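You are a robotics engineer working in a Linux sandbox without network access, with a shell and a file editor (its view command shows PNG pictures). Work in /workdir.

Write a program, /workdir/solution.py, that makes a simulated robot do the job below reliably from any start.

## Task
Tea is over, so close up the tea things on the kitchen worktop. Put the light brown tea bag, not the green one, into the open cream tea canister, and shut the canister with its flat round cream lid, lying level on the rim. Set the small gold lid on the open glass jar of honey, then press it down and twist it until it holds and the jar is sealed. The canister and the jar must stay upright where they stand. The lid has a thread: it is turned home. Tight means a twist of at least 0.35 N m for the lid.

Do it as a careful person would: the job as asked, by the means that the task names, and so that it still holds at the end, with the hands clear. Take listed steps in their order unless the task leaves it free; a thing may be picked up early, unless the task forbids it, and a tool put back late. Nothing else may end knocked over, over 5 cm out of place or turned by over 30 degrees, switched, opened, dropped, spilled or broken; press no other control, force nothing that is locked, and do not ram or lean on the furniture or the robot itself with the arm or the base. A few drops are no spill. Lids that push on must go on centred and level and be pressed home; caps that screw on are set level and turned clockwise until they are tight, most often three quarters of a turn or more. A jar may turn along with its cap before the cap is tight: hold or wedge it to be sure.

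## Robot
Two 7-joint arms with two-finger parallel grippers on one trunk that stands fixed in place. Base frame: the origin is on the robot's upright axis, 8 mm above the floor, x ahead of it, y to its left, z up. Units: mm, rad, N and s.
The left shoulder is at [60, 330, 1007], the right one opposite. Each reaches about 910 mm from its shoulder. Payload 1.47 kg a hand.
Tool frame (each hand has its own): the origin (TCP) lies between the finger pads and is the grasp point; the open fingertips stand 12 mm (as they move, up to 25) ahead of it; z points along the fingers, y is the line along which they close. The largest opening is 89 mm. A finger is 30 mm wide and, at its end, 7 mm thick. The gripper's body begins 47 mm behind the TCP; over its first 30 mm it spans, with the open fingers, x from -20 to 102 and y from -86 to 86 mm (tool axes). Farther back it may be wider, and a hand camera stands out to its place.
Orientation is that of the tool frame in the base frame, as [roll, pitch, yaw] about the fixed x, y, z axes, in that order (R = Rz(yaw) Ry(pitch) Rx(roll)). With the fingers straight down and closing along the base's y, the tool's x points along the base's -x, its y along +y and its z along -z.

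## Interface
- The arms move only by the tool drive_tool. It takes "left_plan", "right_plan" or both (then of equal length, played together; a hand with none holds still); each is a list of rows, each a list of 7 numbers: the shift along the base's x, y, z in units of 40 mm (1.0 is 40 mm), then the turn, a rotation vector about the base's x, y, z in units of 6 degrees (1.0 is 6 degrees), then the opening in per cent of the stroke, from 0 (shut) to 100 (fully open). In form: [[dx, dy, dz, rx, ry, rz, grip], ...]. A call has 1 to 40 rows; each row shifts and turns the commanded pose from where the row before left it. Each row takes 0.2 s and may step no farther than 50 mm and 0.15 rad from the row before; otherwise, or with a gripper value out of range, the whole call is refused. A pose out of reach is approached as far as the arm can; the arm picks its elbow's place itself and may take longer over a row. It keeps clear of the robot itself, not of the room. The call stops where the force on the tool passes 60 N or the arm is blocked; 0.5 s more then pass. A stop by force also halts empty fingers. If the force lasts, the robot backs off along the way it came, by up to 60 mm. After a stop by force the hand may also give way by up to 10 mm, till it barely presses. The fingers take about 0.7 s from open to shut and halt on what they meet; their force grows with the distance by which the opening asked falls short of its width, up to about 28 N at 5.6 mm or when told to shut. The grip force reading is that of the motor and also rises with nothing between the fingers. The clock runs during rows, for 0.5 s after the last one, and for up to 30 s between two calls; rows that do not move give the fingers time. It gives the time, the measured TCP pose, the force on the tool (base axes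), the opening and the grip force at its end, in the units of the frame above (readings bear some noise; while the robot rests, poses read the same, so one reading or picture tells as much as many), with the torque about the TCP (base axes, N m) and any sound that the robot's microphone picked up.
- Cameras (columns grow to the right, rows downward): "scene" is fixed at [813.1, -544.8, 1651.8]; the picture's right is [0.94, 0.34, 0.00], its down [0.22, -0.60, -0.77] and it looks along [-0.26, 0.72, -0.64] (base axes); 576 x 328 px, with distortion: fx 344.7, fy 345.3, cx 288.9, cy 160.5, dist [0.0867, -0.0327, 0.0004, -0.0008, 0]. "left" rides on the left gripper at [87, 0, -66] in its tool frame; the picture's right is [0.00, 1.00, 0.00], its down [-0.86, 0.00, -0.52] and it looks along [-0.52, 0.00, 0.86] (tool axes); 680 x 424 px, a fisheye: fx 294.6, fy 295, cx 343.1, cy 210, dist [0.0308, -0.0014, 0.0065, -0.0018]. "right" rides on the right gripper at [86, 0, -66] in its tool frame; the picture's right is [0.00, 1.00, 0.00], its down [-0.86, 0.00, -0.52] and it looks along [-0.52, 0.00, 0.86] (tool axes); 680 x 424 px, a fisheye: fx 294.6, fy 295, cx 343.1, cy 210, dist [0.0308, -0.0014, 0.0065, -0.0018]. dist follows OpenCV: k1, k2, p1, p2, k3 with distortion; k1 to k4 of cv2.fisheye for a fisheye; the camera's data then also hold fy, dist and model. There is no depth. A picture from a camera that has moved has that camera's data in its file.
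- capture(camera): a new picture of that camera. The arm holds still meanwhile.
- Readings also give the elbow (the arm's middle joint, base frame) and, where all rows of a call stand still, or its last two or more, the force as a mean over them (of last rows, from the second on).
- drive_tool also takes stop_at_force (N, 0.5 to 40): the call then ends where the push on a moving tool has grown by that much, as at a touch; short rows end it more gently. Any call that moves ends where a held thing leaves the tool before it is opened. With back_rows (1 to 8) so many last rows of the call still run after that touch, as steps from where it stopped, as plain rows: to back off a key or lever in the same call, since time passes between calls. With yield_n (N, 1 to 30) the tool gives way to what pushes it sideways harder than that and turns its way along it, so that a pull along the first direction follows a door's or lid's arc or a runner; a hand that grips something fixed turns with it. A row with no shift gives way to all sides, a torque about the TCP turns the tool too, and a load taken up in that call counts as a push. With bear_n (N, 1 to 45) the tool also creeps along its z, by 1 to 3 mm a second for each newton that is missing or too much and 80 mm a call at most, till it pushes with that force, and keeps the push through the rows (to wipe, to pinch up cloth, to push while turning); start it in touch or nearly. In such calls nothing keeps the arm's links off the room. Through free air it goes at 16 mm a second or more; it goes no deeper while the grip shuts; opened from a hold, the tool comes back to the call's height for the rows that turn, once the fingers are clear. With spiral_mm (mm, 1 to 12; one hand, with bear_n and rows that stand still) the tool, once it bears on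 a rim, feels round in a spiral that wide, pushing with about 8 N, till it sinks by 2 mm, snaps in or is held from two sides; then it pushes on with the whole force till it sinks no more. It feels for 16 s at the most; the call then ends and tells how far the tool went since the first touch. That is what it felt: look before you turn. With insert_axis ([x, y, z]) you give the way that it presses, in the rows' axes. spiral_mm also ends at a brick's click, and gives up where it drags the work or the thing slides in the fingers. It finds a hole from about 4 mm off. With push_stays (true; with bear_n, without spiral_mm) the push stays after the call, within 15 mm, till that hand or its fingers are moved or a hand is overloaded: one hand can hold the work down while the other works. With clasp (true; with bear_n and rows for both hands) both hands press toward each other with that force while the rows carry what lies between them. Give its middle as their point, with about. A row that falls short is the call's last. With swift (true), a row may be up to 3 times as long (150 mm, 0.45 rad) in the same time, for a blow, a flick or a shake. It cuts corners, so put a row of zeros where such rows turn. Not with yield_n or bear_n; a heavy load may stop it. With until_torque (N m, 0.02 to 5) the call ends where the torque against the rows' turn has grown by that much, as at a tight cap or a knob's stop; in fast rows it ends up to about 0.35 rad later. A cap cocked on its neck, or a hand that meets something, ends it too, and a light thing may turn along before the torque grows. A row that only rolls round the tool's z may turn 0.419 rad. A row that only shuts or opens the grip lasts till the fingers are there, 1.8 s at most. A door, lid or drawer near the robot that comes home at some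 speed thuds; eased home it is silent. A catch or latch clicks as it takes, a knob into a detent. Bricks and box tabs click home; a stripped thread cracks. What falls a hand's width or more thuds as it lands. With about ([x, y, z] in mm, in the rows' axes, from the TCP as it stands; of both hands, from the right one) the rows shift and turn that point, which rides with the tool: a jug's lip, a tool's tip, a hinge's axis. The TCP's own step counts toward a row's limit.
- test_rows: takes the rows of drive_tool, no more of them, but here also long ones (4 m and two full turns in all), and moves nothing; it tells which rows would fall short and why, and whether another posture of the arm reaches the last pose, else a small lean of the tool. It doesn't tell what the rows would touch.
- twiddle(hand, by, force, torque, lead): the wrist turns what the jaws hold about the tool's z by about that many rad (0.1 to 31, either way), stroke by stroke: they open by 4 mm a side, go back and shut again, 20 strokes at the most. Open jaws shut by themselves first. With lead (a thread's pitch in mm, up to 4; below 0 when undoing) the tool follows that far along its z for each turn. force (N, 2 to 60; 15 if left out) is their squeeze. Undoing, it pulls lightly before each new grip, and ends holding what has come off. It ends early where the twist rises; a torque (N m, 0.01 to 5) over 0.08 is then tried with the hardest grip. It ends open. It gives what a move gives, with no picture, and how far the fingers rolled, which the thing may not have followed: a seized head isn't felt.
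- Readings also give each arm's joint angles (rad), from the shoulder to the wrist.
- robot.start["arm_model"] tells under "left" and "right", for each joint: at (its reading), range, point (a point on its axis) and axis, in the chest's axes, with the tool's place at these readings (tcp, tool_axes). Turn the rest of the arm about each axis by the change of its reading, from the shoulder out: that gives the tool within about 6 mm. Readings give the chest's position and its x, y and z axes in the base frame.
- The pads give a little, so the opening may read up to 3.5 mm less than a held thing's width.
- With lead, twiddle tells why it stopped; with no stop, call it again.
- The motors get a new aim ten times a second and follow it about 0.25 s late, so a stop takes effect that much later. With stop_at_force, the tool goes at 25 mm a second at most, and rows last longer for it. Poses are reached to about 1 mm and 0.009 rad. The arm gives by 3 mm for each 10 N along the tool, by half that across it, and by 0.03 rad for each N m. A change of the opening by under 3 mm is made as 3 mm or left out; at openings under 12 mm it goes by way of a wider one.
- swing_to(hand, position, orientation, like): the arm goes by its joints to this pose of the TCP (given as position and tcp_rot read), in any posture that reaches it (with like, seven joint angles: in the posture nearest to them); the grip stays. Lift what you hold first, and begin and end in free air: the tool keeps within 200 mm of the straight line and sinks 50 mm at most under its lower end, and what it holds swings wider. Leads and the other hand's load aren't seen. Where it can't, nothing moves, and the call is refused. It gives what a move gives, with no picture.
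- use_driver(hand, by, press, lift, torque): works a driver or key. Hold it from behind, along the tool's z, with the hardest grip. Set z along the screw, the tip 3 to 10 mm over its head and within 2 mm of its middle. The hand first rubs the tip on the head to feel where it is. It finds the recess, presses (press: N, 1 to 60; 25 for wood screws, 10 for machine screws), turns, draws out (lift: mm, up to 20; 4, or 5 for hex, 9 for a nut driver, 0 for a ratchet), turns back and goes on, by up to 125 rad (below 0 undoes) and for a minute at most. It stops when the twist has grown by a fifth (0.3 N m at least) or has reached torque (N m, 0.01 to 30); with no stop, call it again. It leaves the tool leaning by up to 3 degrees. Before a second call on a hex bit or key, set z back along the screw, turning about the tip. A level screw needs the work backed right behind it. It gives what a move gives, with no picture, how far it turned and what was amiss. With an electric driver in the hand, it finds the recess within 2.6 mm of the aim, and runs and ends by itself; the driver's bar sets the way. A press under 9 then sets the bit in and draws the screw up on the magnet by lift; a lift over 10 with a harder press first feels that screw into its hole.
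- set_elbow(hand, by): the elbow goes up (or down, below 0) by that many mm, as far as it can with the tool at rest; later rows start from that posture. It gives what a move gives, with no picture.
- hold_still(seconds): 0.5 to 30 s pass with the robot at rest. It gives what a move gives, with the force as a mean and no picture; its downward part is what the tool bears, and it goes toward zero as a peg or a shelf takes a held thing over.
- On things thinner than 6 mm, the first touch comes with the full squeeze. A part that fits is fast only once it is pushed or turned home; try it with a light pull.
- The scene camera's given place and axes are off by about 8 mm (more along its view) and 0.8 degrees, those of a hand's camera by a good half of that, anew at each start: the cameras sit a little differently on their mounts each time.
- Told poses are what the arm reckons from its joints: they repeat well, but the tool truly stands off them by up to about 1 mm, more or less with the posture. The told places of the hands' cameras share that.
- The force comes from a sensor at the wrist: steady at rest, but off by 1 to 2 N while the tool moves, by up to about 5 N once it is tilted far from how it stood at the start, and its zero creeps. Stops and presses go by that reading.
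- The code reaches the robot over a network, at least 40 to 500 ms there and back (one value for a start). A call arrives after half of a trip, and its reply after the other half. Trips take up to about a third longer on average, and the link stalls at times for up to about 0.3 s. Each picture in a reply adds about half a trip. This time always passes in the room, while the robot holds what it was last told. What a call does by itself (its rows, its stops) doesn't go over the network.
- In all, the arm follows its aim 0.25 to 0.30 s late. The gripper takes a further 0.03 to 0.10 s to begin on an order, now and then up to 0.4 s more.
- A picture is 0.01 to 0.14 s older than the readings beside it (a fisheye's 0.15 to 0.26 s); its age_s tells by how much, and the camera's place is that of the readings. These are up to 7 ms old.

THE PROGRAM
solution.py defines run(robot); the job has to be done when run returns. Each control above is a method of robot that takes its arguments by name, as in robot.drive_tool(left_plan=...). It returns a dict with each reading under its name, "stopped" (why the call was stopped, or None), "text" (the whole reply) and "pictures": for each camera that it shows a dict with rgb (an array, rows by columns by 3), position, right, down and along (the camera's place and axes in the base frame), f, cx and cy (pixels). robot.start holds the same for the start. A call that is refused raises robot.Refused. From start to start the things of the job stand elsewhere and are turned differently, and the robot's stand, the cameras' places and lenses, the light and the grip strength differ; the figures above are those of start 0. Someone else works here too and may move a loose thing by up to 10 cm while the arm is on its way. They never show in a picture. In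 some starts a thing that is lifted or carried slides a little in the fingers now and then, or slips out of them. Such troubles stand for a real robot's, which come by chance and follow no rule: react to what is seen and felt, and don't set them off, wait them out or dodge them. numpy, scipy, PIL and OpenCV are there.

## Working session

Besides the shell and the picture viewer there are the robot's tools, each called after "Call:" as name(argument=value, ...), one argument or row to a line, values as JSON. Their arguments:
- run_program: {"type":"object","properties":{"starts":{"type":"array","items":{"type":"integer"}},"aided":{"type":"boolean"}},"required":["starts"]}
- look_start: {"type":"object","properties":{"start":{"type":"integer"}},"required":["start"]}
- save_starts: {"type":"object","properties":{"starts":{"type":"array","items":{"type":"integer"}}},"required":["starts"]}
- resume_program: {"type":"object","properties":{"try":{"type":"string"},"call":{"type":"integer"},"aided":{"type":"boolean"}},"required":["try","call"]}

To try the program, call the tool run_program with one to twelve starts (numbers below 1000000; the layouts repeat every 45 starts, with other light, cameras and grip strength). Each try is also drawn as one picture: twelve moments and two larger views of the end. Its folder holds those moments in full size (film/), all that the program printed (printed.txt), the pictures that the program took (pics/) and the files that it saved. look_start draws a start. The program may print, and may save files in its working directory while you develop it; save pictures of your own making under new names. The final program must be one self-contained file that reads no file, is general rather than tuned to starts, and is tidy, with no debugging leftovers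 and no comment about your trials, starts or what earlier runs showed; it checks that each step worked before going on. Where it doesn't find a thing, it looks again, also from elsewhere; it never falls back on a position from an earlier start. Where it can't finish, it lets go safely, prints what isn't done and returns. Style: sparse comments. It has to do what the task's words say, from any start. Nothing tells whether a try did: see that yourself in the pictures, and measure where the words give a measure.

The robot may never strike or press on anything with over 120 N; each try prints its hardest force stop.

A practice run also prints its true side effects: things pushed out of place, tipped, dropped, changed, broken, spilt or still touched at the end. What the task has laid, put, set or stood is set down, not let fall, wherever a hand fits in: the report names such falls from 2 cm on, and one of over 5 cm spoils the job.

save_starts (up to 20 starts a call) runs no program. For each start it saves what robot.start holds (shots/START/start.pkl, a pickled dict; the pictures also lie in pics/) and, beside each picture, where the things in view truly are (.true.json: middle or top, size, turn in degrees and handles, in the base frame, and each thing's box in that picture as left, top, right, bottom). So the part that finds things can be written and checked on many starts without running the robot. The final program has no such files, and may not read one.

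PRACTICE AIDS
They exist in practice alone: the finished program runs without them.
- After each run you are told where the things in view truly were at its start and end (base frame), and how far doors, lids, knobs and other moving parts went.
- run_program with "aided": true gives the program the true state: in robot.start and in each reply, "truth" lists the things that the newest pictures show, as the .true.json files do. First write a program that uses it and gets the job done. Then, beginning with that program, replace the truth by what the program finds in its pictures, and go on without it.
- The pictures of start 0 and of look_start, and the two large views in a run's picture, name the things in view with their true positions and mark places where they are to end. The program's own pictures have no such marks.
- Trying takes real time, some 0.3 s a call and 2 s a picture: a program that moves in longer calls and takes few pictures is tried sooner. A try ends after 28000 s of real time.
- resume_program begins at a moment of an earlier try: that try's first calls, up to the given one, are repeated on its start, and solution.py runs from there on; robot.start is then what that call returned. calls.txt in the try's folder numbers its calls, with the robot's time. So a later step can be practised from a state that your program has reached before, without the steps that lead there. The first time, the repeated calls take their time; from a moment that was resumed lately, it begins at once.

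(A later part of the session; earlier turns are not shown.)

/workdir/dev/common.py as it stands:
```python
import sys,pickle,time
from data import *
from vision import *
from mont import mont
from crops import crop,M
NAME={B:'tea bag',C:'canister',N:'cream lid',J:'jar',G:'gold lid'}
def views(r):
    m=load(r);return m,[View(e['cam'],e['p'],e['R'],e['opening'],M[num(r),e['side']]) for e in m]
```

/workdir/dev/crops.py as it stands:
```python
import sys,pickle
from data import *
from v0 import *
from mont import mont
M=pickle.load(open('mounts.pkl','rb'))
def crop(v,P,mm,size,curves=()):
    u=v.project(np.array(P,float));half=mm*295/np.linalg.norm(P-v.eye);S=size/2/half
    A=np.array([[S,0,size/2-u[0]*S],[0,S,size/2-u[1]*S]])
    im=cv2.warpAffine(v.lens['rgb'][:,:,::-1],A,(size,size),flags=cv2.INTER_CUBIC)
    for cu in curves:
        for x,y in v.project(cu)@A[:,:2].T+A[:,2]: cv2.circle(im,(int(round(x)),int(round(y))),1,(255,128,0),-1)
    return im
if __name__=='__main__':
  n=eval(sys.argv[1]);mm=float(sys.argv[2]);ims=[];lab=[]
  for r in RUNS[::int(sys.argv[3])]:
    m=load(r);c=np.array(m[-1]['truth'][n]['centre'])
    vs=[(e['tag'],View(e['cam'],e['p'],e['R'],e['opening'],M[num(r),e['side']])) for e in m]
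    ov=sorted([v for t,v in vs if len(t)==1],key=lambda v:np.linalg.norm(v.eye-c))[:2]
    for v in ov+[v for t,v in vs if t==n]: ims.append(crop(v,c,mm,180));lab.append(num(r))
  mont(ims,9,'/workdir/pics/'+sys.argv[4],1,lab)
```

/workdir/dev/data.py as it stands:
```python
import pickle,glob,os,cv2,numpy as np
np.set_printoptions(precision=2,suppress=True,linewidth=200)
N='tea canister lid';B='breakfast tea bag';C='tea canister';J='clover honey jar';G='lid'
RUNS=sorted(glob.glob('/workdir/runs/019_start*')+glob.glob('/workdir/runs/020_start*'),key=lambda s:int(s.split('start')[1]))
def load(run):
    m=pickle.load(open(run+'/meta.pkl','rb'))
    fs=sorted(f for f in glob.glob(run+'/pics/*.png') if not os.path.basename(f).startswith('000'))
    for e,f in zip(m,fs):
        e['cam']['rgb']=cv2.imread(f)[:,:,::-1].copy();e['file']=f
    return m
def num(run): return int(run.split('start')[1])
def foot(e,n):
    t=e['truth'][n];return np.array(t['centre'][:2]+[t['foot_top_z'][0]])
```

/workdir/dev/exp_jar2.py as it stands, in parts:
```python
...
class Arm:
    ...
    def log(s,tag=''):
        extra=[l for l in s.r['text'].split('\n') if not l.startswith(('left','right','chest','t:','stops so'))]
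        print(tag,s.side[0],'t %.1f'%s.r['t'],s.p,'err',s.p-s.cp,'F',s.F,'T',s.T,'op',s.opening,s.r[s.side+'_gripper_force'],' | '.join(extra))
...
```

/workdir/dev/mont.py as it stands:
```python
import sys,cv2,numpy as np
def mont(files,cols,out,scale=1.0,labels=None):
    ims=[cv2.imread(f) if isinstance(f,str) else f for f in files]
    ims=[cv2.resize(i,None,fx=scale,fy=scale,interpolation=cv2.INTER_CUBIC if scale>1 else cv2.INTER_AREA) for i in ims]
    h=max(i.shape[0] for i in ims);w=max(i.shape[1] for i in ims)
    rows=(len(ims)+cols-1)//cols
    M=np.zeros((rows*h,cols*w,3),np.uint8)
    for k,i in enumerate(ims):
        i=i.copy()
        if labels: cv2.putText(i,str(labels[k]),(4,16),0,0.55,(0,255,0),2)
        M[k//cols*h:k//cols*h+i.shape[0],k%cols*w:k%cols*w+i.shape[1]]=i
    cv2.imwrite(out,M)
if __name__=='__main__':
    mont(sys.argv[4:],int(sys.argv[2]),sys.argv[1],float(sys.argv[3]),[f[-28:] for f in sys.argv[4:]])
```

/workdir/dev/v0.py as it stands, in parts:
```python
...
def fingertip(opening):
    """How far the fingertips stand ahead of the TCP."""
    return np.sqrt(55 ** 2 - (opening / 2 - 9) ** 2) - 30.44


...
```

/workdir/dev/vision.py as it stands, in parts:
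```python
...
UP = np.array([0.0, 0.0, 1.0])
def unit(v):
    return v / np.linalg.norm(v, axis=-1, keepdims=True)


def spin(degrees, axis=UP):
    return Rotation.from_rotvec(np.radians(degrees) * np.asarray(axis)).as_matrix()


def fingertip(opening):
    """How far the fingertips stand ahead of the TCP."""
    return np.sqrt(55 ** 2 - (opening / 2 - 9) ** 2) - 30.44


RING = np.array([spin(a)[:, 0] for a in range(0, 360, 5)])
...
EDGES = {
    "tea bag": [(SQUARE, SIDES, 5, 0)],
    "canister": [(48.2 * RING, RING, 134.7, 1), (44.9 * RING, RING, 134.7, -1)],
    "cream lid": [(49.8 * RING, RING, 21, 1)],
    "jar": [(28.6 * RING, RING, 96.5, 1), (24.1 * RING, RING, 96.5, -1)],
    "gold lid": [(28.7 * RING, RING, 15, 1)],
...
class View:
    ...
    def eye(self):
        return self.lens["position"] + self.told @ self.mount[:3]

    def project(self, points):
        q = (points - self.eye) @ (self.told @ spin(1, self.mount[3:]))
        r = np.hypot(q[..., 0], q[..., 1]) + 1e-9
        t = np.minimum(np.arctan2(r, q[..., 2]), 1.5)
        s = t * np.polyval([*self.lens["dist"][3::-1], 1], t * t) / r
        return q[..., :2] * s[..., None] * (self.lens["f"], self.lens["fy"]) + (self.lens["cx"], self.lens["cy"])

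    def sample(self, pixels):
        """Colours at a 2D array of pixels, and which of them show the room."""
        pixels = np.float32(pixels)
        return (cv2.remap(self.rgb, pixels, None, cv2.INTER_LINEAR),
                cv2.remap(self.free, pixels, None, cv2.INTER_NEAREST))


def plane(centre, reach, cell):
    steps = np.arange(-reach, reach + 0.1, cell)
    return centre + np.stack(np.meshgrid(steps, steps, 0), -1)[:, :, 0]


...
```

```bash
cd /workdir; ls runs/016_start2/pics/*.png runs/016_start5/pics/*.png | xargs -n1 basename | tr '\n' ' '; sed -n '/^def run/,$p' runs/016_start2/solution.py; python3 dev/mont.py pics/m1.png 3 .8 $(ls runs/016_start2/pics/*.png | grep -v 000_ | head -9)
```

```text
000_left.png 000_right.png 000_scene.png 002_left.png 006_left.png 011_left.png 013_left.png 016_left.png 021_left.png 024_left.png 028_left.png 030_left.png 037_left.png 039_left.png 044_left.png 046_left.png 050_left.png 000_left.png 000_right.png 000_scene.png 002_left.png 006_left.png 008_left.png 011_left.png 016_left.png 018_left.png 023_left.png 025_left.png 032_left.png 034_left.png 039_left.png 041_left.png 045_left.png def run(robot):
    L=Arm(robot,'left');tr(robot.start);Arm.quiet=True
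    r=L.swing(L.shoulder+[500,0,190],attitude(0,45))
    see=lambda *n:tr(robot.capture(camera='left'),*n)
    see()
    h=TR[N]['yaw']+7.5;K=rot(UP,h);d=K[:,0]
    def rep(tag):
        see();t=L.p+L.R@[0,sg*L.opening/2,tip(L.opening)]
        print(tag,'tip',K.T@(t-c),'lid',K.T@(np.array(TR[N]['centre'])-c),'tilt',TR[N]['tilt'],'can',(K.T@(foot(C)-c))[:2],'F',L.F,'op',L.opening,(L.r['stopped'] or '')[28:40])
    pitch,mm=36,28
    A=attitude(h,90-pitch,-90);sg=-np.sign(A[2,1]);pv=np.array([0,sg*mm/2,tip(mm)])
    for k in range(3):
        c=foot(N);g=c-d*60+UP*5.8-A@pv
        L.move(g+UP*40,A,mm)
        L.move(g+UP*5,step=15)
        see()
        if np.linalg.norm(foot(N)-c)<2:break
        L.move(g+UP*40)
    L.move(g-UP*5,step=.5,stop_at_force=2);rep('touch');print(L.cp-L.p,L.r['stopped'][-120:])
    L.move(L.cp+d*20,step=3);rep('in')
    L.move(mm=0,wait=3)
    L.move(L.cp+UP*30+d*9,step=2)
    L.move(L.cp+UP*150,step=20);rep('up')
    h=L.heading(foot(C));K=rot(UP,h);d=K[:,0]
    A=attitude(h,90-34+TR[N]['tilt']-3,-90);pv=np.array([0,sg*9,tip(18)]);c=foot(C)+UP*135
    g=c-d*45+UP*5-A@pv
    L.move(g+UP*30,A,step=20,turn=.07);rep('over');c=foot(C)+UP*135
    g+=(c+d*.7-np.array(TR[N]['centre']))*[1,1,0]
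    L.move(g+UP*14)
    L.move(g-UP*5,step=1,stop_at_force=3);rep('set')
    L.move(mm=30,wait=2);rep('open')
    L.move(L.cp-d*20,step=4);L.move(L.cp+UP*40,mm=0)
    A=attitude(h,45,-90);pv=np.array([0,sg*7,tip(0)]);c=foot(C)+UP*135
    for x in [-25,0]:
        g=c+d*x+UP*18-A@pv
        L.move(g+UP*14,A)
        L.move(g-UP*5,step=1,stop_at_force=3);rep('touch')
        L.move(L.cp-UP*(8 if x else 20),step=2,wait=2);rep('press')
        L.move(g+UP*14)
    L.move(L.cp+UP*50-d*50);rep('end')
```

View /workdir/pics/m1.png

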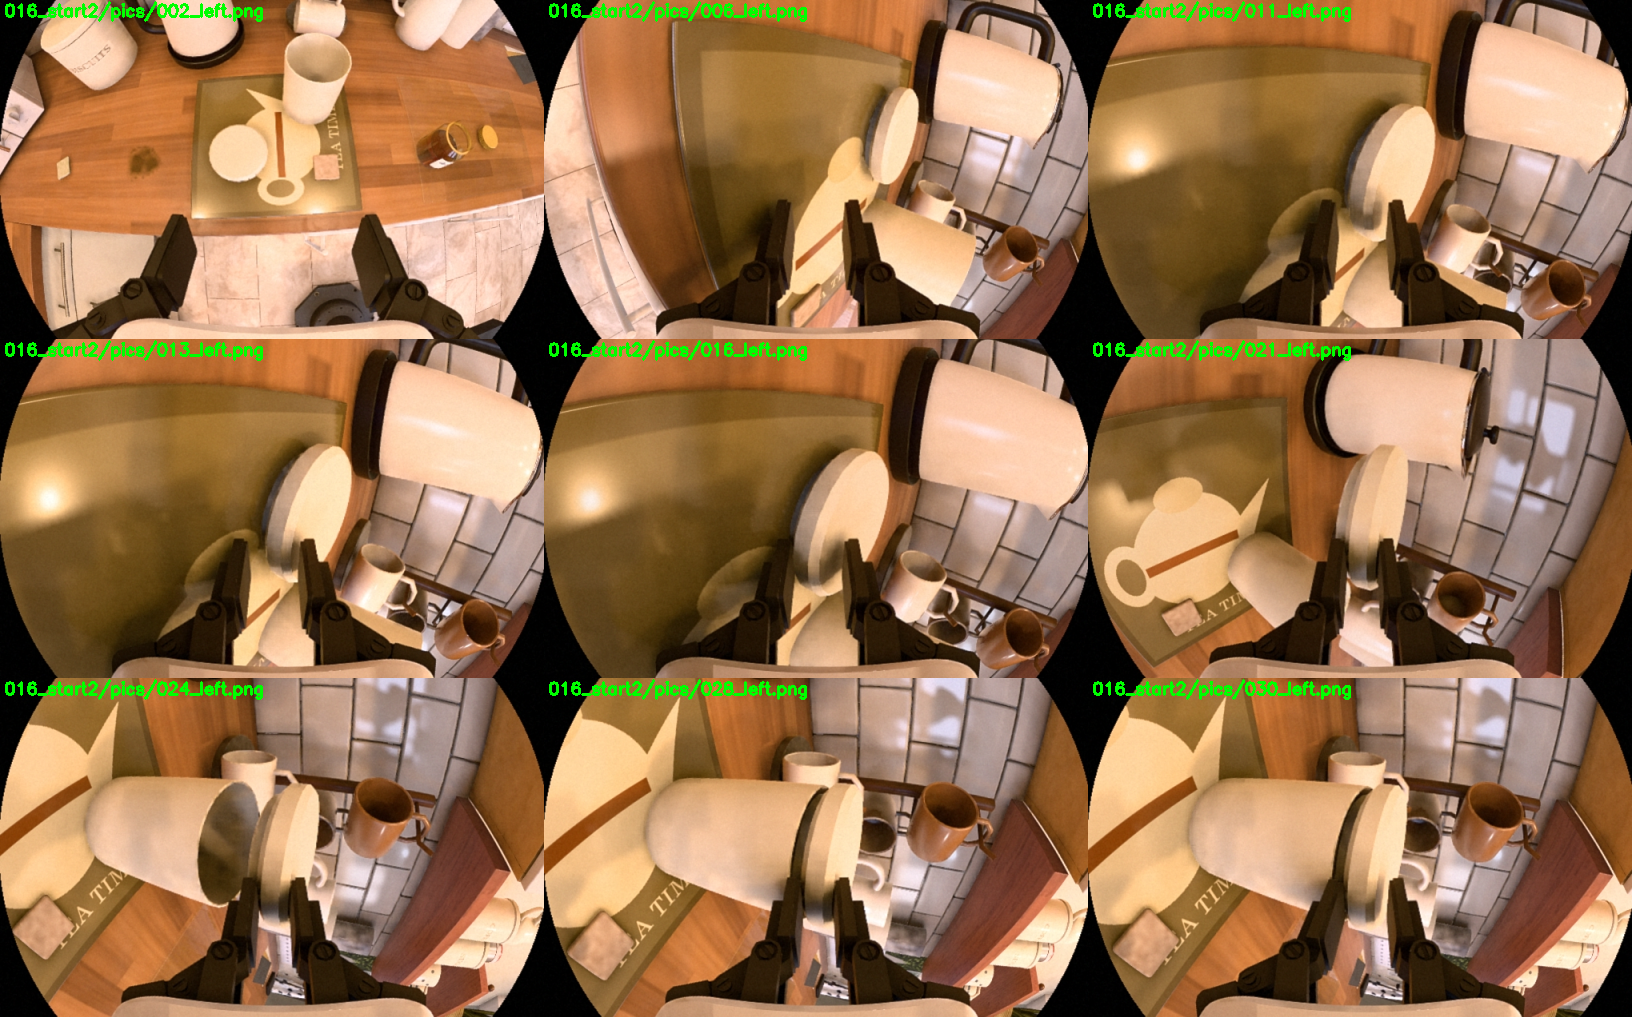

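```bash
cd /workdir/dev; cat >> vision.py <<'EOF'


def fit(views, trace, start, spread, reaches=(4, 2.5, 1.5)):
    """Adjusts the numbers from which trace(numbers, view) gives edges (points, tangents, signs) to the pictures.

    Returns them with the share of the edge points that found an edge.
    """
    numbers = np.array(start, float)
    for reach in reaches:
        offsets, marks = np.arange(-reach - 1, reach + 1.01, 0.1), []
        for view in views:
            points, tangents, signs = trace(numbers, view)
            pixels = view.project(points)
            normals = unit(view.project(points + 0.1 * tangents) - pixels)[:, ::-1] * (-1, 1)
            rgb, free = view.sample(pixels[:, None] + normals[:, None] * offsets[:, None])
            drop = -np.gradient(cv2.GaussianBlur(rgb, (31, 1), 5), 0.1, axis=1)
            edge = np.where(signs[:, None], signs[:, None] * drop @ (0.2, 0.6, 0.2) if 0 else signs[:, None] * drop[..., 1], np.linalg.norm(drop, axis=2) / 1.7)
            peak = np.pad((edge[:, 1:-1] >= edge[:, 2:]) & (edge[:, 1:-1] > edge[:, :-2]), ((0, 0), (1, 1)))
            edge = edge * peak * (np.abs(offsets) <= reach)
            best = (np.sqrt(edge.clip(0)) * np.exp(-(offsets / reach) ** 2 / 2)).argmax(1)
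            seen = free.min(1)
            weights = seen * np.clip(edge[np.arange(len(best)), best] / 6, 0, 1)
            marks.append((pixels + normals * offsets[best, None], normals, weights, seen))
        goals, normals, weights, seen = (np.concatenate(m) for m in zip(*marks))

        def misses(x):
            return ((np.vstack([v.project(trace(x, v)[0]) for v in views]) - goals) * normals).sum(1)

        for _ in range(3):
            trust = weights / np.hypot(1, misses(numbers) / (0.25 * reach))
            numbers = least_squares(lambda x: np.r_[misses(x) * trust, (x - start) / spread], numbers, max_nfev=4,
                                    method="trf", x_scale=spread).x if 0 else gauss(lambda x: np.r_[misses(x) * trust, (x - start) / spread], numbers)
    return numbers, (weights * (np.abs(misses(numbers)) < 1)).sum() / max(seen.sum(), 20)


def gauss(f, x):
    r = f(x)
    return x - np.linalg.lstsq(np.array([(f(x + d) - r) / 1e-3 for d in np.eye(len(x)) * 1e-3]).T, r, rcond=None)[0]


def lid_edges(foot, axes, eye):
    """The outline of the cream lid's chamfered disc as seen from eye."""
    local = (eye - foot) @ axes
    rise = np.degrees(np.arctan2(RING @ local - 50, local[2] - 17))
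    corner = np.digitize(rise, (-45, 0, 45))
    radius, height = np.array([(46, 26), (49.8, 22), (49.8, 12), (46, 8)])[corner].T
    return foot + (radius[:, None] * RING + height[:, None] * UP) @ axes.T, np.cross(UP, RING) @ axes.T


def edges(name, foot, axes, view):
    if name == "cream lid":
        return *lid_edges(foot, axes, view.eye), np.ones(len(RING))
    parts = [(foot + (outline + height * UP) @ axes.T, np.cross(UP, normals) @ axes.T, np.full(len(outline), sign))
             for outline, normals, height, sign in EDGES[name]]
    return [np.concatenate(p) for p in zip(*parts)]


def refine(views, name, foot, yaw, play=3):
    return fit(views, lambda x, view: edges(name, x[:3], spin(x[3]), view), [*foot, yaw], [10, 10, play, 10])


def tint(view, centre, radius):
    """A patch's median log colour against the wood of the worktop, and how uneven it is."""
    room = np.log(view.rgb[::4, ::4][view.free[::4, ::4] > 0] + 30)
    warmth = room[:, 0] - room[:, 2]
    rgb, free = view.sample(view.project(plane(centre, radius, radius / 6)))
    patch = np.log(rgb[free >= free.max()] + 30)
    return np.median(patch, 0) - np.median(room[warmth > np.percentile(warmth, 80)], 0), patch[:, 1].std()
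EOF
cat > t.py <<'EOF'
from common import *
E={}
for r in RUNS:
    m,vs=views(r)
    for n in NAME:
        c=foot(m[-1],n);yaw=m[-1]['truth'][n]['yaw']
        ov=[v for e,v in zip(m,vs) if len(e['tag'])==1 and unit(v.eye-c)[2]>.6]
        for k,w in ('over',ov),('close',[v for e,v in zip(m,vs) if e['tag']==n]):
            x,q=refine(w,NAME[n],c+[1,-1,2],yaw+2,5)
            E.setdefault((n,k),[]).append([*(x[:3]-c),x[3]-yaw,q])
for k,X in E.items():print(k,np.mean(X,0),np.std(X,0),np.abs(X).max(0)[:4],np.min(X,0)[4].round(2))
EOF
time OMP_NUM_THREADS=1 python3 t.py
```

```text
('breakfast tea bag', 'over') [ 1.32  0.38 -0.66 -0.11  0.88] [0.7  0.52 1.24 0.61 0.04] [3.14 1.36 3.16 1.9 ] 0.75
('breakfast tea bag', 'close') [ 1.18 -0.38 -3.25  0.07  0.84] [0.53 0.67 1.77 0.99 0.06] [2.25 1.51 7.72 2.44] 0.7
('tea canister', 'over') [ 1.4   0.05 -1.25 -2.72  0.72] [0.71 0.55 1.04 6.62 0.14] [ 3.21  1.42  2.92 11.78] 0.3
('tea canister', 'close') [ 0.47 -0.12  0.69  2.09  0.49] [0.41 0.6  0.8  0.31 0.06] [1.3  1.52 1.9  3.5 ] 0.42
('tea canister lid', 'over') [ 2.11  0.18 -1.99  2.56  0.92] [0.63 0.61 1.66 2.79 0.05] [3.23 1.22 4.87 8.86] 0.78
('tea canister lid', 'close') [ 1.32 -0.21 -1.44  1.82  0.86] [0.45 0.61 0.55 0.22 0.08] [2.03 1.5  2.8  2.12] 0.66
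('clover honey jar', 'over') [ 1.28  0.14 -0.37 -7.03  0.65] [0.52 0.84 0.91 3.72 0.09] [ 2.03  3.24  1.85 16.34] 0.48
('clover honey jar', 'close') [ 0.37 -0.01  2.52  2.    0.63] [0.46 0.6  1.4  0.   0.06] [1.25 1.53 5.58 2.  ] 0.48
('lid', 'over') [ 1.68  0.19 -1.27  1.44  0.93] [0.77 0.83 1.49 1.06 0.17] [3.27 3.08 3.59 3.75] 0.15
('lid', 'close') [ 1.16  0.18 -2.99 -0.39  0.95] [0.57 0.89 0.57 2.12 0.06] [2.67 3.19 4.64 4.33] 0.83
real	0m5.205s
user	0m5.014s
sys	0m0.112s
```

```bash
cd /workdir/dev; cat >> t.py <<'EOF'
for i,r in enumerate(RUNS):
    print(num(r),*[np.round(E[n,'close'][i][:2],1) for n in (C,N)],M[num(r),'left'][3:],'|',*[np.round(E[n,'close'][i][:2],1) for n in (J,G)],M[num(r),'right'][2:])
EOF
OMP_NUM_THREADS=1 python3 t.py | tail -24
```

```text
0 [0.1 1.5] [2.  0.7] [-0.56  0.04  0.32] | [-0.5 -0.8] [ 0.8 -0.1] [-5.99 -0.21  0.24  0.2 ]
1 [0.4 0.2] [0.3 1. ] [ 0.09  0.13 -0.29] | [0.9 0.3] [ 0.3 -1.4] [ 2.12 -0.1  -0.41  0.22]
2 [0.3 0.8] [1.7 0.5] [-0.27 -0.33  0.07] | [ 0.7 -0.6] [ 0.9 -0.5] [-0.94 -0.15  0.34  0.05]
3 [ 0.4 -0.3] [ 1.1 -0.4] [ 0.62  0.18 -0.09] | [0.8 0.2] [1.2 1.2] [ 4.64  0.04 -0.22 -0.06]
4 [ 0.8 -0.6] [ 1.  -0.8] [-0.14 -0.26 -0.23] | [ 0.2 -0.3] [ 2.7 -0.7] [17.78  0.51  0.32  0.06]
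5 [ 0.7 -0.8] [ 1.2 -1.1] [0.25 0.04 0.37] | [-0.1 -0. ] [2.  0.2] [6.94 0.56 0.24 0.43]
6 [ 0.7 -0.5] [ 1.4 -0.5] [-0.45  0.56 -0.24] | [ 0.7 -0.8] [ 1.7 -0.7] [-4.05  0.27  0.04  0.44]
7 [0.4 0.9] [1.2 0.1] [ 0.24 -0.07  0.28] | [ 1.2 -0.1] [0.9 0.2] [-6.29 -0.04 -0.03 -0.25]
8 [ 0.3 -0.3] [ 1.  -0.1] [ 0.1   0.38 -0.18] | [ 0.1 -0.3] [ 1.2 -0.3] [-5.62  0.48  0.11 -0.16]
12 [-0.2 -0.8] [ 1.2 -0.6] [-0.45 -0.16  0.22] | [0.6 1.1] [1.8 1.1] [-1.73  0.33  0.32  0.21]
16 [ 0.3 -0.8] [1.5 0.1] [ 0.02 -0.23 -0.18] | [0.3 0.4] [0.6 0.1] [-5.82 -0.08  0.01  0.35]
17 [ 1.  -0.1] [ 1.9 -0.1] [-0.54  0.41  0.31] | [ 0.5 -1.3] [1.3 0.3] [-0.77  0.05  0.1  -0.26]
19 [ 1.1 -0.3] [ 1.3 -0.3] [ 0.34  0.39 -0.16] | [0.8 0.2] [0.5 0.6] [-8.59 -0.4  -0.12 -0.29]
21 [0.  0.3] [1.4 0. ] [ 0.01  0.38 -0.59] | [-0.   0.1] [1.  0.2] [-2.59  0.18 -0.49 -0.24]
23 [ 0.1 -0.4] [1.6 0.5] [0.01 0.12 0.24] | [ 0.2 -0.2] [0.5 0.3] [-5.67  0.05  0.07 -0.17]
26 [ 1.3 -0.1] [ 1.5 -0. ] [0.01 0.27 0.24] | [0.1 1.5] [1.8 3.2] [ 0.03  0.65 -0.02  0.31]
27 [-0.3 -1. ] [ 0.9 -1.5] [0.28 1.03 0.49] | [ 1.1 -0.2] [ 1.4 -0.3] [-6.46  0.18  0.1   0.35]
28 [ 0.  -0.6] [ 2. -1.] [-0.04 -0.12 -0.23] | [0.1 0.4] [1.2 0. ] [-9.03 -0.42 -0.09 -0.03]
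31 [0.4 0.6] [ 0.9 -1.3] [-0.49  0.25 -1.1 ] | [ 1.1 -0.7] [1.9 0.2] [-0.57  0.26  0.79 -0.32]
33 [ 0.9 -0.1] [ 2.  -0.1] [-0.63  0.41 -0.52] | [ 0.4 -0.1] [1.3 0.3] [ 4.53 -0.05 -0.02  0.21]
34 [ 0.7 -0.6] [ 0.4 -0.4] [-0.01  0.1   0.53] | [-0.3  0.5] [0.6 0.2] [ 7.24  0.12  0.2  -0.34]
37 [0.5 0. ] [ 1.4 -0.1] [0.37 0.6  0.02] | [ 0.2 -0. ] [ 0.6 -1.1] [-5.97  0.25  0.05 -0.41]
40 [0.9 0.4] [1.8 0.3] [ 0.2  -0.06 -0.02] | [-0.2  0.2] [0.5 1.1] [ 1.4   0.13  0.11 -0.18]
44 [ 0.5 -0.3] [0.8 0.1] [-0.08 -0.02  0.51] | [0.2 0.3] [1.2 0.1] [ 1.4  -0.06  0.38  0.18]
```

```bash
cd /workdir/dev; cat > t.py <<'EOF'
from common import *
import vision
def fedges(g,op):
    X,T,PX,PZ,BX,BY,BZ,Y0,Z0,Y1=g[:10]
    E=[((X,2.5,Z0),(X,T-1,Z0),5),((X,T,-1),(X,T,-11),8),((-12,Y0,PZ),(11,Y0,PZ),12),((-PX,Y1,-28),(-PX,Y1,-2),12),((BX,BY,BZ-2),(BX,BY,-29),10)]
    P=[];D=[]
    for s in 1,-1:
        for a,b,n in E:
            P.append((np.linspace(a,b,n)+(0,op/2,fingertip(op)))*(1,s,1));D.append(np.tile(unit(np.subtract(b,a))*(1,s,1)*s,(n,1)))
    return np.vstack(P),-np.vstack(D)
g=np.array([15.66,6.85,14.85,1.17,7.66,13.78,-9.02,0.03,0,0.03,0,0,0,0])
def mark(v,P,T,S,reach):
    u=v.project(P);n=unit(v.project(P+.1*T)-u)[:,::-1]*(-1,1);o=np.arange(-reach,reach+.01,.1)
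    rgb,free=v.sample(u[:,None]+n[:,None]*np.arange(-reach-1,reach+1.01,.1)[:,None])
    e=(-np.gradient(cv2.GaussianBlur(rgb,(31,1),5),.1,axis=1)[...,1]*S[:,None])[:,10:-10]
    return u+n*o[e.argmax(1),None],n,np.clip(e.max(1)/8,0,1)*free.min(1)
cams=[]
for r in RUNS:
    m,vs=views(r)
    for side in 'left','right':
        w=[(e,v) for e,v in zip(m,vs) if e['side']==side];obs=[]
        pm=np.mean([v.told.T@(v.tcp-v.lens['position']) for e,v in w],0);Rm=np.mean([v.told.T@v.tool for e,v in w],0)
        for e,v in w:
            v.tcp=v.lens['position']+v.told@pm;v.tool=v.told@Rm
            for i,n in enumerate((C,N,J,G)):
                c=foot(m[-1],n)
                if unit(v.eye-c)[2]<.8:continue
                x,q=refine([v],NAME[n],c,0,3)
                if q<.4:continue
                P,T,S=edges(NAME[n],x[:3],np.eye(3),v);obs.append((v,i,P-x[:3]+c,np.cross(T,UP),*mark(v,P,T,S,1.5)))
            v.free=v.lit;P,T=fedges(g,v.opening);obs.append((v,-1,0,0,*mark(v,v.tcp+P@v.tool.T,T@v.tool.T,-np.ones(len(P)),1.5)))
        if any(o[1]>=0 for o in obs):cams.append((v.mount,obs))
for it in range(4):
    Hs=np.zeros((14,14));bs=np.zeros(14)
    for mount,obs in cams:
        def res(x,gg):
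            mount[:]=x
            return np.concatenate([((v.project(P+Nn*gg[10+i] if i>=0 else v.tcp+fedges(gg,v.opening)[0]@v.tool.T)-t)*n).sum(1)*w/(.4 if i<0 else 3) for v,i,P,Nn,t,n,w in obs])
        x=least_squares(res,mount.copy(),loss='soft_l1',args=(g,),max_nfev=8).x;r0=res(x,g);w=(1+r0**2)**-.25
        Jx=np.array([(res(x+d,g)-r0)/1e-3 for d in np.eye(6)*1e-3]).T*w[:,None];Jg=np.array([(res(x,g+d)-r0)/1e-3 for d in np.eye(14)*1e-3]).T*w[:,None]
        Jg-=Jx@np.linalg.lstsq(Jx,Jg,rcond=None)[0];Hs+=Jg.T@Jg;bs+=Jg.T@(r0*w)
    g-=np.linalg.solve(Hs+np.eye(14),bs);print(g)
X=np.array([c[0] for c in cams]);print(X.mean(0),X.std(0))
M0=pickle.load(open('mounts.pkl','rb'));D=np.array([M[k]-M0[k] for k in M]);print(D.mean(0),D.std(0))
pickle.dump(M,open('mounts_true.pkl','wb'))
EOF
time OMP_NUM_THREADS=1 python3 t.py
```

```text
[15.94  6.86 14.54 -0.12  8.   13.76 -8.6   0.03 -1.27  0.04  0.3  -0.33  0.58 -0.11]
[15.95  6.87 14.52 -0.22  8.02 13.76 -5.94  0.03 -1.36  0.04  0.32 -0.33  0.62 -0.12]
[15.98  6.86 14.5  -0.23  8.07 13.75 -2.11  0.03 -1.37  0.04  0.32 -0.33  0.63 -0.11]
[16.02  6.86 14.46 -0.24  8.14 13.75  0.54  0.03 -1.38  0.04  0.32 -0.33  0.63 -0.11]
[ 0.43 -1.17 -0.64 -0.09  0.14 -0.  ] [2.31 2.74 6.17 0.33 0.29 0.33]
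[-0.06  0.28 -1.25 -0.11  0.03 -0.01] [0.27 0.21 0.28 0.12 0.12 0.02]
real	0m20.951s
user	0m20.052s
sys	0m0.896s
```

```bash
cd /workdir/dev; cp vision.py vision_old.py; cat > vision.py <<'EOF'
"""Closes up the tea things: tea bag into the canister, cream lid on, gold lid screwed onto the honey jar.

Lengths are in mm and angles in degrees. A thing's foot is the middle of its underside.
"""
from itertools import product

import cv2
import numpy as np
from scipy.spatial.distance import cdist
from scipy.spatial.transform import Rotation

UP = np.array([0.0, 0.0, 1.0])
FLAT = np.array([1.0, 1.0, 0.0])
ZERO = np.zeros(3)


class Trouble(Exception):
    """A step did not work."""


def unit(v):
    return v / np.linalg.norm(v, axis=-1, keepdims=True)


def apart(a, b):
    return np.linalg.norm((a - b) * FLAT, axis=-1)


def spin(degrees, axis=UP):
    return Rotation.from_rotvec(degrees * np.asarray(axis, float), degrees=True).as_matrix()


def ahead(heading):
    return spin(heading)[:, 0]


def fingertip(opening):
    """How far the fingertips stand ahead of the TCP."""
    return np.sqrt(55 ** 2 - (opening / 2 - 9) ** 2) - 30.44


BAG, CANISTER, LID, JAR, CAP = "tea bag", "canister", "cream lid", "honey jar", "gold lid"
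SIZE = {BAG: (32, 7), CANISTER: (50, 135), LID: (50, 26), JAR: (34, 113), CAP: (29, 15)}  # radius, height
RING = np.array([ahead(a) for a in range(0, 360, 5)])
SIDES = np.repeat(RING[::18], 15, axis=0)
SQUARE = 22.3 * SIDES + np.tile(np.linspace(-19, 19, 15), 4)[:, None] * np.cross(UP, SIDES)

# Outline, its outward normals, its height over the foot, and 1 if brighter inside, -1 if darker, 0 if either.
EDGES = {
    BAG: [(SQUARE, SIDES, 5, 0)],
    CANISTER: [(48.5 * RING, RING, 134.7, 1), (45.2 * RING, RING, 134.7, -1)],
    LID: [(49.5 * RING, RING, 21, 1)],
    JAR: [(29.2 * RING, RING, 96.5, 1), (24.7 * RING, RING, 96.5, -1)],
    CAP: [(28.6 * RING, RING, 15, 1)],
}
LEAST_SCORE = {BAG: 0.42, CANISTER: 0.36, LID: 0.58, JAR: 0.33, CAP: 0.55}

# Silhouette edges of a finger, from the middle of its pad's front edge.
FINGER_EDGES = [
    ((16, 2.5, -1.4), (16, 5.9, -1.4)),
    ((16, 6.86, -2), (16, 6.86, -11)),
    ((-12, 0, -0.24), (11, 0, -0.24)),
    ((-14.5, 0, -28), (-14.5, 0, -2)),
    ((8.1, 13.75, -12), (8.1, 13.75, -29)),
]


# ---------------------------------------------------------------- seeing

class View:
    """A hand camera's picture. mount corrects the camera's told pose: a shift and a turn in its own axes."""

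    def __init__(self, picture, tcp, tool, opening, mount=None):
        self.lens, self.tcp, self.tool, self.opening = picture, tcp, tool, opening
        self.rgb = cv2.GaussianBlur(np.float32(picture["rgb"]), (0, 0), 0.6)
        self.eye = np.array(picture["position"], float)
        self.axes = np.array([picture[k] for k in ("right", "down", "along")], float).T
        self.free = np.zeros(self.rgb.shape[:2], np.float32)
        cv2.circle(self.free[3:-50], (int(picture["cx"]), int(picture["cy"])), int(1.1 * picture["f"]), 1, -1)
        if mount is not None:
            self.eye, self.axes = self.eye + self.axes @ mount[:3], self.axes @ spin(1, mount[3:])
            self.hide_fingers()

    def hide_fingers(self):
        plate, knuckle = [(-1, 1), (8, 1), (15, -12), (15, -40), (-1, -40)], [(5, -36), (45, -55), (45, -70), (-10, -70)]
        for side, part in product((1, -1), (plate, knuckle)):
            corners = [(x, side * (self.opening / 2 + y), fingertip(self.opening) + z)
                       for x in (-16, 16) for y, z in part]
            pixels = self.project(self.tcp + corners @ self.tool.T)
            cv2.fillConvexPoly(self.free, cv2.convexHull(np.int32(pixels)), 0)

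    def project(self, points):
        q = (points - self.eye) @ self.axes
        r = np.hypot(q[..., 0], q[..., 1]) + 1e-9
        t = np.minimum(np.arctan2(r, q[..., 2]), 1.5)
        s = t * np.polyval([*self.lens["dist"][3::-1], 1], t * t) / r
        return q[..., :2] * s[..., None] * (self.lens["f"], self.lens["fy"]) + (self.lens["cx"], self.lens["cy"])

    def sample(self, pixels):
        """The colours at a 2D array of pixels, and which of them show the room."""
        pixels = np.float32(pixels)
        return (cv2.remap(self.rgb, pixels, None, cv2.INTER_LINEAR),
                cv2.remap(self.free, pixels, None, cv2.INTER_NEAREST))

    def rectify(self, grid):
        rgb, free = self.sample(self.project(grid))
        return np.log(rgb + 30), free

    def tint(self, centre, reach):
        """A patch's log colour against the worktop's wood, its unevenness and the share of it in view."""
        room = np.log(self.rgb[::4, ::4][self.free[::4, ::4] > 0] + 30)
        warmth = room[:, 0] - room[:, 2]
        wood = np.median(room[warmth >= np.percentile(warmth, 80)], axis=0)
        image, free = self.rectify(plane(centre, reach, reach / 6))
        patch = image[free == free.max()]
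        return np.median(patch, axis=0) - wood, patch[:, 1].std(), free.mean()


def plane(centre, reach, cell):
    steps = np.arange(-reach, reach + 0.1, cell)
    return centre + np.stack(np.meshgrid(steps, steps, 0), -1)[:, :, 0]


def fit(views, trace, start, spread, reaches=(5, 3, 2)):
    """Fits the numbers from which trace(numbers, view) gives edges (points, tangents, signs) to the pictures.

    Returns them with each picture's share of edge points that lie on an edge.
    """
    numbers = np.array(start, float)
    for reach in reaches:
        marks = [nearest_edges(view, *trace(numbers, view), reach) for view in views]

        def misses(x):
            return np.array([((view.project(trace(x, view)[0]) - goals) * normals).sum(1)
                             for view, (goals, normals, _, _) in zip(views, marks)])

        strength, seen = (np.array([mark[i] for mark in marks]) for i in (2, 3))
        for _ in range(4):
            miss = misses(numbers)
            trust = strength / np.hypot(1, 4 * miss / reach)
            slopes = [((misses(numbers + d) - miss) * trust).ravel() / 1e-3 for d in 1e-3 * np.eye(len(numbers))]
            numbers -= np.linalg.lstsq(np.vstack([np.transpose(slopes), np.diag(1 / np.array(spread))]),
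                                       np.r_[(miss * trust).ravel(), (numbers - start) / spread], rcond=None)[0]
    return numbers, (strength * (np.abs(misses(numbers)) < 1.3)).sum(1) / np.maximum(seen.sum(1), 24)


def nearest_edges(view, points, tangents, signs, reach):
    """For each edge point: the picture's edge across from it, the normal, that edge's strength, whether in view."""
    offsets = np.arange(-reach - 1, reach + 1.01, 0.1)
    pixels = view.project(points)
    normals = unit(view.project(points + 0.1 * tangents) - pixels + 1e-9)[:, ::-1] * (-1, 1)
    rgb, free = view.sample(pixels[:, None] + normals[:, None] * offsets[:, None])
    drop = -np.gradient(cv2.GaussianBlur(rgb, (31, 1), 5), 0.1, axis=1)
    edge = np.where(signs[:, None], signs[:, None] * drop[..., 1], np.sqrt((drop ** 2).mean(2))).clip(0)
    edge *= (edge >= np.roll(edge, 1, 1)) & (edge > np.roll(edge, -1, 1)) & (np.abs(offsets) <= reach)
    best = (edge * np.exp(-(offsets / reach) ** 2)).argmax(1)
    seen = free.min(1)
    return pixels + normals * offsets[best, None], normals, seen * (edge[range(len(best)), best] / 4).clip(0, 1), seen


def calibrate(shots):
    """Finds how the camera sits on its mount from the outlines of the fingers."""
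    views = [View(*shot) for shot in shots]
    tcp = np.mean([(v.tcp - v.eye) @ v.axes for v in views], axis=0)
    tool = np.mean([v.axes.T @ v.tool for v in views], axis=0)
    finger = np.vstack([np.linspace(a, b, 9) for a, b in FINGER_EDGES])
    along = np.repeat([unit(np.subtract(a, b)) for a, b in FINGER_EDGES], 9, axis=0)

    def trace(mount, view):
        points = finger + (0, view.opening / 2, fingertip(view.opening))
        points, tangents = np.vstack([points, points * (1, -1, 1)]), np.vstack([along, along * (-1, 1, -1)])
        to_room = spin(1, mount[3:]) @ view.axes.T
        return view.eye + (tcp + points @ tool.T - mount[:3]) @ to_room, tangents @ tool.T @ to_room, -np.ones(90)

    shifts, contrast = np.array(list(product(range(-12, 13), range(-12, 13), range(-24, 25, 2))), float), 0
    for view in views:
        points, tangents, signs = trace(np.zeros(6), view)
        normals = nearest_edges(view, points, tangents, signs, 1)[1]
        pixels = view.project(points - (shifts @ view.axes.T)[:, None])
        outside, inside = (view.sample(pixels + d * normals)[0].sum(2) + 30 for d in (2, -2))
        contrast += np.log(outside / inside).clip(-0.7, 0.7).mean(1)
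    mount, shares = fit(views, trace, [*shifts[contrast.argmax()], 0, 0, 0], [9, 9, 9, 0.7, 0.7, 0.7], (4, 2, 1.5))
    if shares.mean() < 0.5:
        raise Trouble("a hand camera does not show its fingers")
    return mount


def worktop_height(pairs):
    """The height of the plane on which pairs of pictures agree best."""
    def agreement(height):
        total = 0
        for pair in pairs:
            grid = plane(pair[0].eye * FLAT + (150, 0, height), 330, 3)
            (a, free_a), (b, free_b) = (view.rectify(grid) for view in pair)
            a, b = (np.tanh(30 * (cv2.GaussianBlur(i, (0, 0), 1) - cv2.GaussianBlur(i, (0, 0), 3))) for i in (a, b))
            total += ((a * b).sum(2) * free_a * free_b).sum()
        return total

    rough = max(range(760, 1060, 8), key=agreement)
    return max(range(rough - 6, rough + 7, 2), key=agreement)


def edge_field(view, grid):
    """Edge directions on a plane, as complex numbers with and without the sense of the edge, and what is in view."""
    image, free = view.rectify(grid)
    image = cv2.GaussianBlur(image, (0, 0), 0.7)
    slope = (cv2.Sobel(image, -1, 1, 0) + 1j * cv2.Sobel(image, -1, 0, 1)) / 8
    signed, unsigned = slope[..., 1], (slope ** 2).mean(2)
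    return free * signed / (np.abs(signed) + 0.015), free * unsigned / (np.abs(unsigned) + 0.015 ** 2), free


def along_outline(field, outline, weights):
    """For each cell, the weighted mean of a field over an outline (in cells) around it."""
    half = int(np.abs(outline).max()) + 2
    kernel = np.zeros((2 * half + 1,) * 2, np.complex64)
    np.add.at(kernel, tuple(np.rint(outline[:, 1::-1]).astype(int).T + half), weights / len(outline))
    return sum(cv2.filter2D(np.float32(part(field)), -1, part(kernel).copy(), borderType=cv2.BORDER_CONSTANT)
               for part in (np.real, np.imag))


def candidates(views, name, centre, reach, cell=2.0):
    """Yields the likeliest places (score, foot, yaw) of a thing that stands at the centre's height."""
    grid = plane(centre, reach + SIZE[name][0], cell)
    yaws = np.arange(0, 90, 7.5) if name == BAG else [0]
    total, weight = np.zeros((2, len(yaws), *grid.shape[:2]))
    for view, (outline, normals, height, sign) in product(views, EDGES[name]):
        signed, unsigned, free = edge_field(view, grid + height * UP)
        steep = unit(view.eye - grid)[..., 2] ** 4
        for i, yaw in enumerate(yaws):
            cells, outward = outline @ spin(yaw).T / cell, normals @ spin(yaw).T @ (1, 1j, 0)
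            score, seen = along_outline(unsigned, cells, outward ** 2), along_outline(free, cells, 1)
            if sign:
                score = (score + along_outline(signed, cells, -sign * outward)) / 2
            total[i] += steep * seen * score
            weight[i] += steep * seen * np.maximum(seen, 0.8) + 0.02 / len(views)
    scores = total / weight
    for _ in range(12):
        i, row, column = np.unravel_index(scores.argmax(), scores.shape)
        if scores[i, row, column] < LEAST_SCORE[name]:
            return
        yield scores[i, row, column], grid[row, column], yaws[i]
        scores[:, apart(grid, grid[row, column]) < 15] = -1


def lid_edges(foot, axes, eye):
    """The outline of the cream lid's chamfered disc as seen from eye."""
    local = (eye - foot) @ axes
    corner = np.digitize(np.degrees(np.arctan2(RING @ local - 50, local[2] - 17)), (-45, 0))
    radius, height = np.array([(45.7, 26), (49.5, 22), (49.5, 12)])[corner].T
    return foot + (radius[:, None] * RING + height[:, None] * UP) @ axes.T, np.cross(UP, RING) @ axes.T


def edges(name, foot, axes, view):
    if name == LID:
        return *lid_edges(foot, axes, view.eye), np.ones(len(RING))
    parts = [(foot + (outline + height * UP) @ axes.T, np.cross(UP, normals) @ axes.T, np.full(len(outline), sign))
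             for outline, normals, height, sign in EDGES[name]]
    return [np.concatenate(p) for p in zip(*parts)]


def refine(views, name, foot, yaw, play=3.0):
    """Foot, yaw and edge shares of an upright thing; play is how freely its height may change."""
    x, shares = fit(views, lambda x, view: edges(name, x[:3], spin(x[3]), view),
                    [*foot, yaw], [10, 10, play, 10 if name == BAG else 0.01])
    return x[:3], x[3], shares


def colour_fits(views, name, foot):
    height, reach = {BAG: (6, 12), CANISTER: (134, 26), LID: (26, 26), JAR: (58, 15), CAP: (15, 15)}[name]
    tints = [view.tint(foot + height * UP, reach) for view in views]
    (red, green, blue), uneven, _ = tints[np.argmax([t[2] ** 2 * unit(v.eye - foot)[2] for t, v in zip(tints, views)])]
    return {BAG: green > 0.12 and blue - green > 0.1 and 0.008 < uneven < 0.06,
            CANISTER: green > -0.3 and blue - green > 0.1,
            LID: green > 0.25 and blue - green > 0.15 and uneven < 0.06,
            JAR: green < 0.1 and red - green > -0.22,
            CAP: green > 0.08 and blue - green < 0.6 and uneven < 0.08}[name]


def detect(views, name, centre, reach):
    """All that has a thing's shape and colour near centre: (quality, foot, yaw), the best first."""
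    found = []
    for score, foot, yaw in candidates(views, name, centre, reach):
        steep = sorted(views, key=lambda view: -unit(view.eye - foot)[2])[:3]
        if colour_fits(steep, name, foot):
            foot, yaw, shares = refine(steep, name, foot, yaw, 3 if len(steep) > 1 else 0.3)
            found.append((score * shares.max(), foot, yaw))
    return sorted(found, key=lambda item: -item[0])
EOF
cat > common.py <<'EOF'
import sys,pickle,time,os
from data import *
from vision import *
from mont import mont
from crops import crop
NAME={B:BAG,C:CANISTER,N:LID,J:JAR,G:CAP}
M=pickle.load(open('mounts2.pkl','rb')) if os.path.exists('mounts2.pkl') else {}
def views(r):
    m=load(r);sh=lambda e:(e['cam'],e['p'],e['R'],e['opening'])
    for s in 'left','right':
        if (num(r),s) not in M:M[num(r),s]=calibrate([sh(e) for e in m if e['side']==s][:2])
    return m,[View(*sh(e),M[num(r),e['side']]) for e in m]
EOF
cat > t.py <<'EOF'
from common import *
from multiprocessing import Pool
cv2.setNumThreads(1)
t=time.time()
for r in RUNS:views(r)
pickle.dump(M,open('mounts2.pkl','wb'));M0=pickle.load(open('mounts_true.pkl','rb'));D=np.array([M[k]-M0[k] for k in M]);print(D.mean(0),D.std(0),np.abs(D).max(0),time.time()-t)
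def job(r):
    m,vs=views(r);out='%2d '%num(r);t=time.time();z=worktop_height([vs[:2],vs[2:4]]);out+='%3.0f'%(z-foot(m[-1],C)[2]);E=[]
    for n in NAME:
        c=foot(m[-1],n)
        for f in detect([v for e,v in zip(m,vs) if len(e['tag'])==1],NAME[n],*((np.array([700,0,z+4]),650) if n!=B else (foot(m[-1],C),300))),detect([v for e,v in zip(m,vs) if e['tag']==n],NAME[n],c+[5,5,1],130):
            ok=[np.linalg.norm(x[1]-c)<8 for x in f];E.append(f[0][1]-c if f and ok[0] else [np.nan]*3)
            out+=' %2.0f/%2.0f'%(100*max([x[0] for x,o in zip(f,ok) if o]+[0]),100*max([x[0] for x,o in zip(f,ok) if not o]+[0]))
        out+=' |'
    return out+' %.0f'%(time.time()-t),E
print(*NAME.values());EE=[]
for o,E in Pool(2).imap(job,RUNS):print(o);EE.append(E)
print(np.c_[np.nanmean(EE,0),np.nanstd(EE,0)])
EOF
time OMP_NUM_THREADS=1 python3 t.py; cp t.py t_detect.py
```

```text
[ 0.15  0.2  -0.06  0.11 -0.06  0.01] [0.28 0.3  0.33 0.16 0.13 0.04] [1.52 1.05 1.28 0.5  0.7  0.11] 17.625941276550293
tea bag canister cream lid honey jar gold lid
 0  -1 73/33 61/39 | 38/ 0 33/ 0 | 86/ 0 83/ 0 | 37/ 0 38/ 0 | 80/ 0 73/ 0 | 6
 1  -3 67/28 70/25 | 52/ 0 28/ 0 | 87/ 0 83/ 0 | 70/ 0 45/ 0 |  0/ 0 60/ 0 | 8
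 2  -2 73/28 58/33 | 43/ 0 34/ 0 | 85/ 0 72/ 0 | 63/ 0 42/ 0 | 90/ 0 75/ 0 | 6
 3   0 69/27 63/39 | 40/ 0 28/ 0 | 88/ 0 84/ 0 | 32/ 0 41/ 0 | 80/ 0 64/ 0 | 6
 4   0 77/35 65/36 | 46/ 0 34/ 0 | 89/ 0 73/28 | 48/ 0 35/ 0 | 86/ 0 88/ 0 | 6
 5  -1 75/ 0 53/37 | 40/ 0 35/ 0 | 85/ 0 63/28 | 59/ 0 35/ 0 | 86/ 0 80/ 0 | 6
 6   0 73/36 55/ 0 | 48/ 0 37/ 0 | 85/ 0 75/ 0 | 46/ 0 30/ 0 | 84/37 89/ 0 | 6
 7  -1 73/37 56/39 | 41/ 0 34/ 0 | 85/ 0 72/ 0 | 36/ 0 37/ 0 | 82/ 0 57/ 0 | 6
 8  -1 76/ 0 53/38 | 52/ 0 39/ 0 | 91/ 0 87/ 0 | 38/ 0 37/ 0 | 82/ 0 87/ 0 | 6
12  -1 71/ 0 54/36 | 44/ 0 34/ 0 | 88/ 0 73/28 | 48/ 0 34/ 0 | 87/ 0 67/ 0 | 6
16   0 61/ 0 59/35 | 32/ 0 39/ 0 | 74/ 0 50/21 | 50/ 0 36/ 0 | 86/ 0 89/ 0 | 6
17  -1 72/37 65/40 | 42/ 0 38/ 0 | 88/ 0 76/ 0 | 52/ 0 34/ 7 | 88/ 0 69/ 0 | 6
19   0 57/33 66/37 | 54/ 0 32/ 0 | 79/ 0 73/ 0 | 46/ 0 40/ 0 | 89/ 0 91/ 0 | 6
21  -1 58/30 70/34 | 35/ 0 31/ 0 | 76/ 0 58/ 0 | 48/ 0 43/ 0 | 86/ 0 91/ 0 | 6
23   1 73/37 65/40 | 41/ 0 36/ 0 | 88/ 0 82/ 0 | 45/ 0 46/ 0 | 79/ 0 61/ 0 | 6
26   2 49/28 53/40 | 42/ 0 34/ 0 | 87/ 0 68/ 0 | 43/ 0 41/ 0 | 76/ 0 85/ 0 | 6
27   0 72/ 0 61/38 | 25/ 0 35/ 0 | 81/ 0 63/ 0 | 41/ 0 28/ 0 | 82/ 0 73/ 0 | 6
28  -1 63/30 61/31 | 39/ 0 39/ 0 | 83/ 0 61/25 | 45/ 0 32/ 0 | 88/41 89/ 0 | 6
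31   0 73/ 0 57/36 | 34/ 0 37/ 0 | 89/ 0 67/ 0 | 38/ 0 42/ 0 | 80/ 0 87/ 0 | 6
33  -1 72/28 63/39 | 48/ 0 30/ 0 | 87/ 0 69/ 0 | 36/ 0 41/ 8 | 86/ 0 85/ 0 | 6
34  -2 77/27 52/32 | 48/ 0 28/ 0 | 84/ 0 54/ 0 | 55/ 0 42/ 0 | 88/ 0 86/ 0 | 6
37  -1 67/23 57/26 | 51/ 0 37/ 0 | 85/ 0 85/ 0 | 62/ 0 42/ 0 |  0/ 0 91/ 0 | 7
40  -1 76/ 0 60/41 | 40/ 0 37/ 0 | 87/ 0 70/ 0 | 39/ 0 45/ 0 | 84/ 0 79/ 0 | 6
44  -2 74/39 65/33 | 33/ 0 36/ 0 | 86/ 0 83/ 0 | 55/ 0 37/ 0 | 83/ 0 65/ 0 | 6
[[ 0.58  0.48  0.71  1.    0.58  1.23]
 [ 0.62 -0.21  0.98  0.67  0.62  0.02]
 [ 0.67  0.18  0.08  0.73  0.57  0.89]
 [-0.14  0.01  0.93  0.55  0.61  0.16]
 [ 1.07  0.21  0.09  0.83  0.44  0.94]
 [ 0.79 -0.11  1.04  0.64  0.55  0.08]
 [ 0.55  0.33  1.11  0.71  0.78  0.99]
 [-0.23 -0.04  0.97  0.69  0.8   0.06]
 [ 0.62  0.36  0.3   0.77  0.88  1.16]
 [ 0.46  0.3   0.89  0.48  0.87  0.03]]
real	1m33.039s
user	2m39.569s
sys	0m4.777s
```

```bash
cd /workdir/dev; cat > t.py <<'EOF'
from common import *
ims=[];lab=[];T={}
for r in RUNS[::1]:
    m,vs=views(r)
    for n in NAME:
        c=foot(m[-1],n);v=[v for e,v in zip(m,vs) if e['tag']==n]
        for q,f,y in detect(v,NAME[n],c+[5,5,1],130):
            sh=refine(v,NAME[n],f,y,.3)[2][0];ok=np.linalg.norm(f-c)<8
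            im,fr=v[0].rectify(plane(ZERO,18,2)@spin(y).T+f+6*UP)
            T.setdefault((n,ok),[]).append([q/sh,sh,im[...,1].std(),np.ptp(np.percentile(im[...,1],[2,98]))])
            if not ok and n==B and len(ims)<18:ims.append(crop(v[0],f,55,180,[edges(NAME[n],f,spin(y),v[0])[0][::2]]));lab.append('%d %.2f'%(num(r),sh))
for k,X in T.items():print(k,len(X),np.min(X,0),np.median(X,0),np.max(X,0))
mont(ims,9,'../pics/m1.png',1,lab)
EOF
time OMP_NUM_THREADS=1 python3 t.py
```

```text
('breakfast tea bag', np.True_) 24 [0.57 0.81 0.02 0.08] [0.64 0.93 0.03 0.12] [0.77 0.98 0.03 0.16]
('breakfast tea bag', np.False_) 65 [0.42 0.42 0.02 0.07] [0.47 0.67 0.04 0.16] [0.63 0.82 0.2  1.  ]
('tea canister', np.True_) 24 [0.52 0.48 0.05 0.18] [0.58 0.59 0.06 0.24] [0.71 0.75 0.18 0.53]
('tea canister lid', np.True_) 24 [0.74 0.68 0.   0.01] [0.8  0.91 0.   0.02] [0.92 1.   0.01 0.04]
('clover honey jar', np.True_) 24 [0.44 0.63 0.02 0.08] [0.5  0.75 0.17 0.78] [0.62 0.83 0.42 1.28]
('lid', np.True_) 24 [0.66 0.83 0.02 0.06] [0.84 0.97 0.03 0.11] [0.91 1.   0.06 0.26]
('tea canister lid', np.False_) 5 [0.5  0.41 0.02 0.1 ] [0.6  0.46 0.03 0.12] [0.62 0.47 0.04 0.15]
('clover honey jar', np.False_) 2 [0.3  0.22 0.12 0.47] [0.32 0.25 0.12 0.55] [0.35 0.28 0.12 0.62]
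real	0m7.757s
user	0m7.694s
sys	0m0.056s
```

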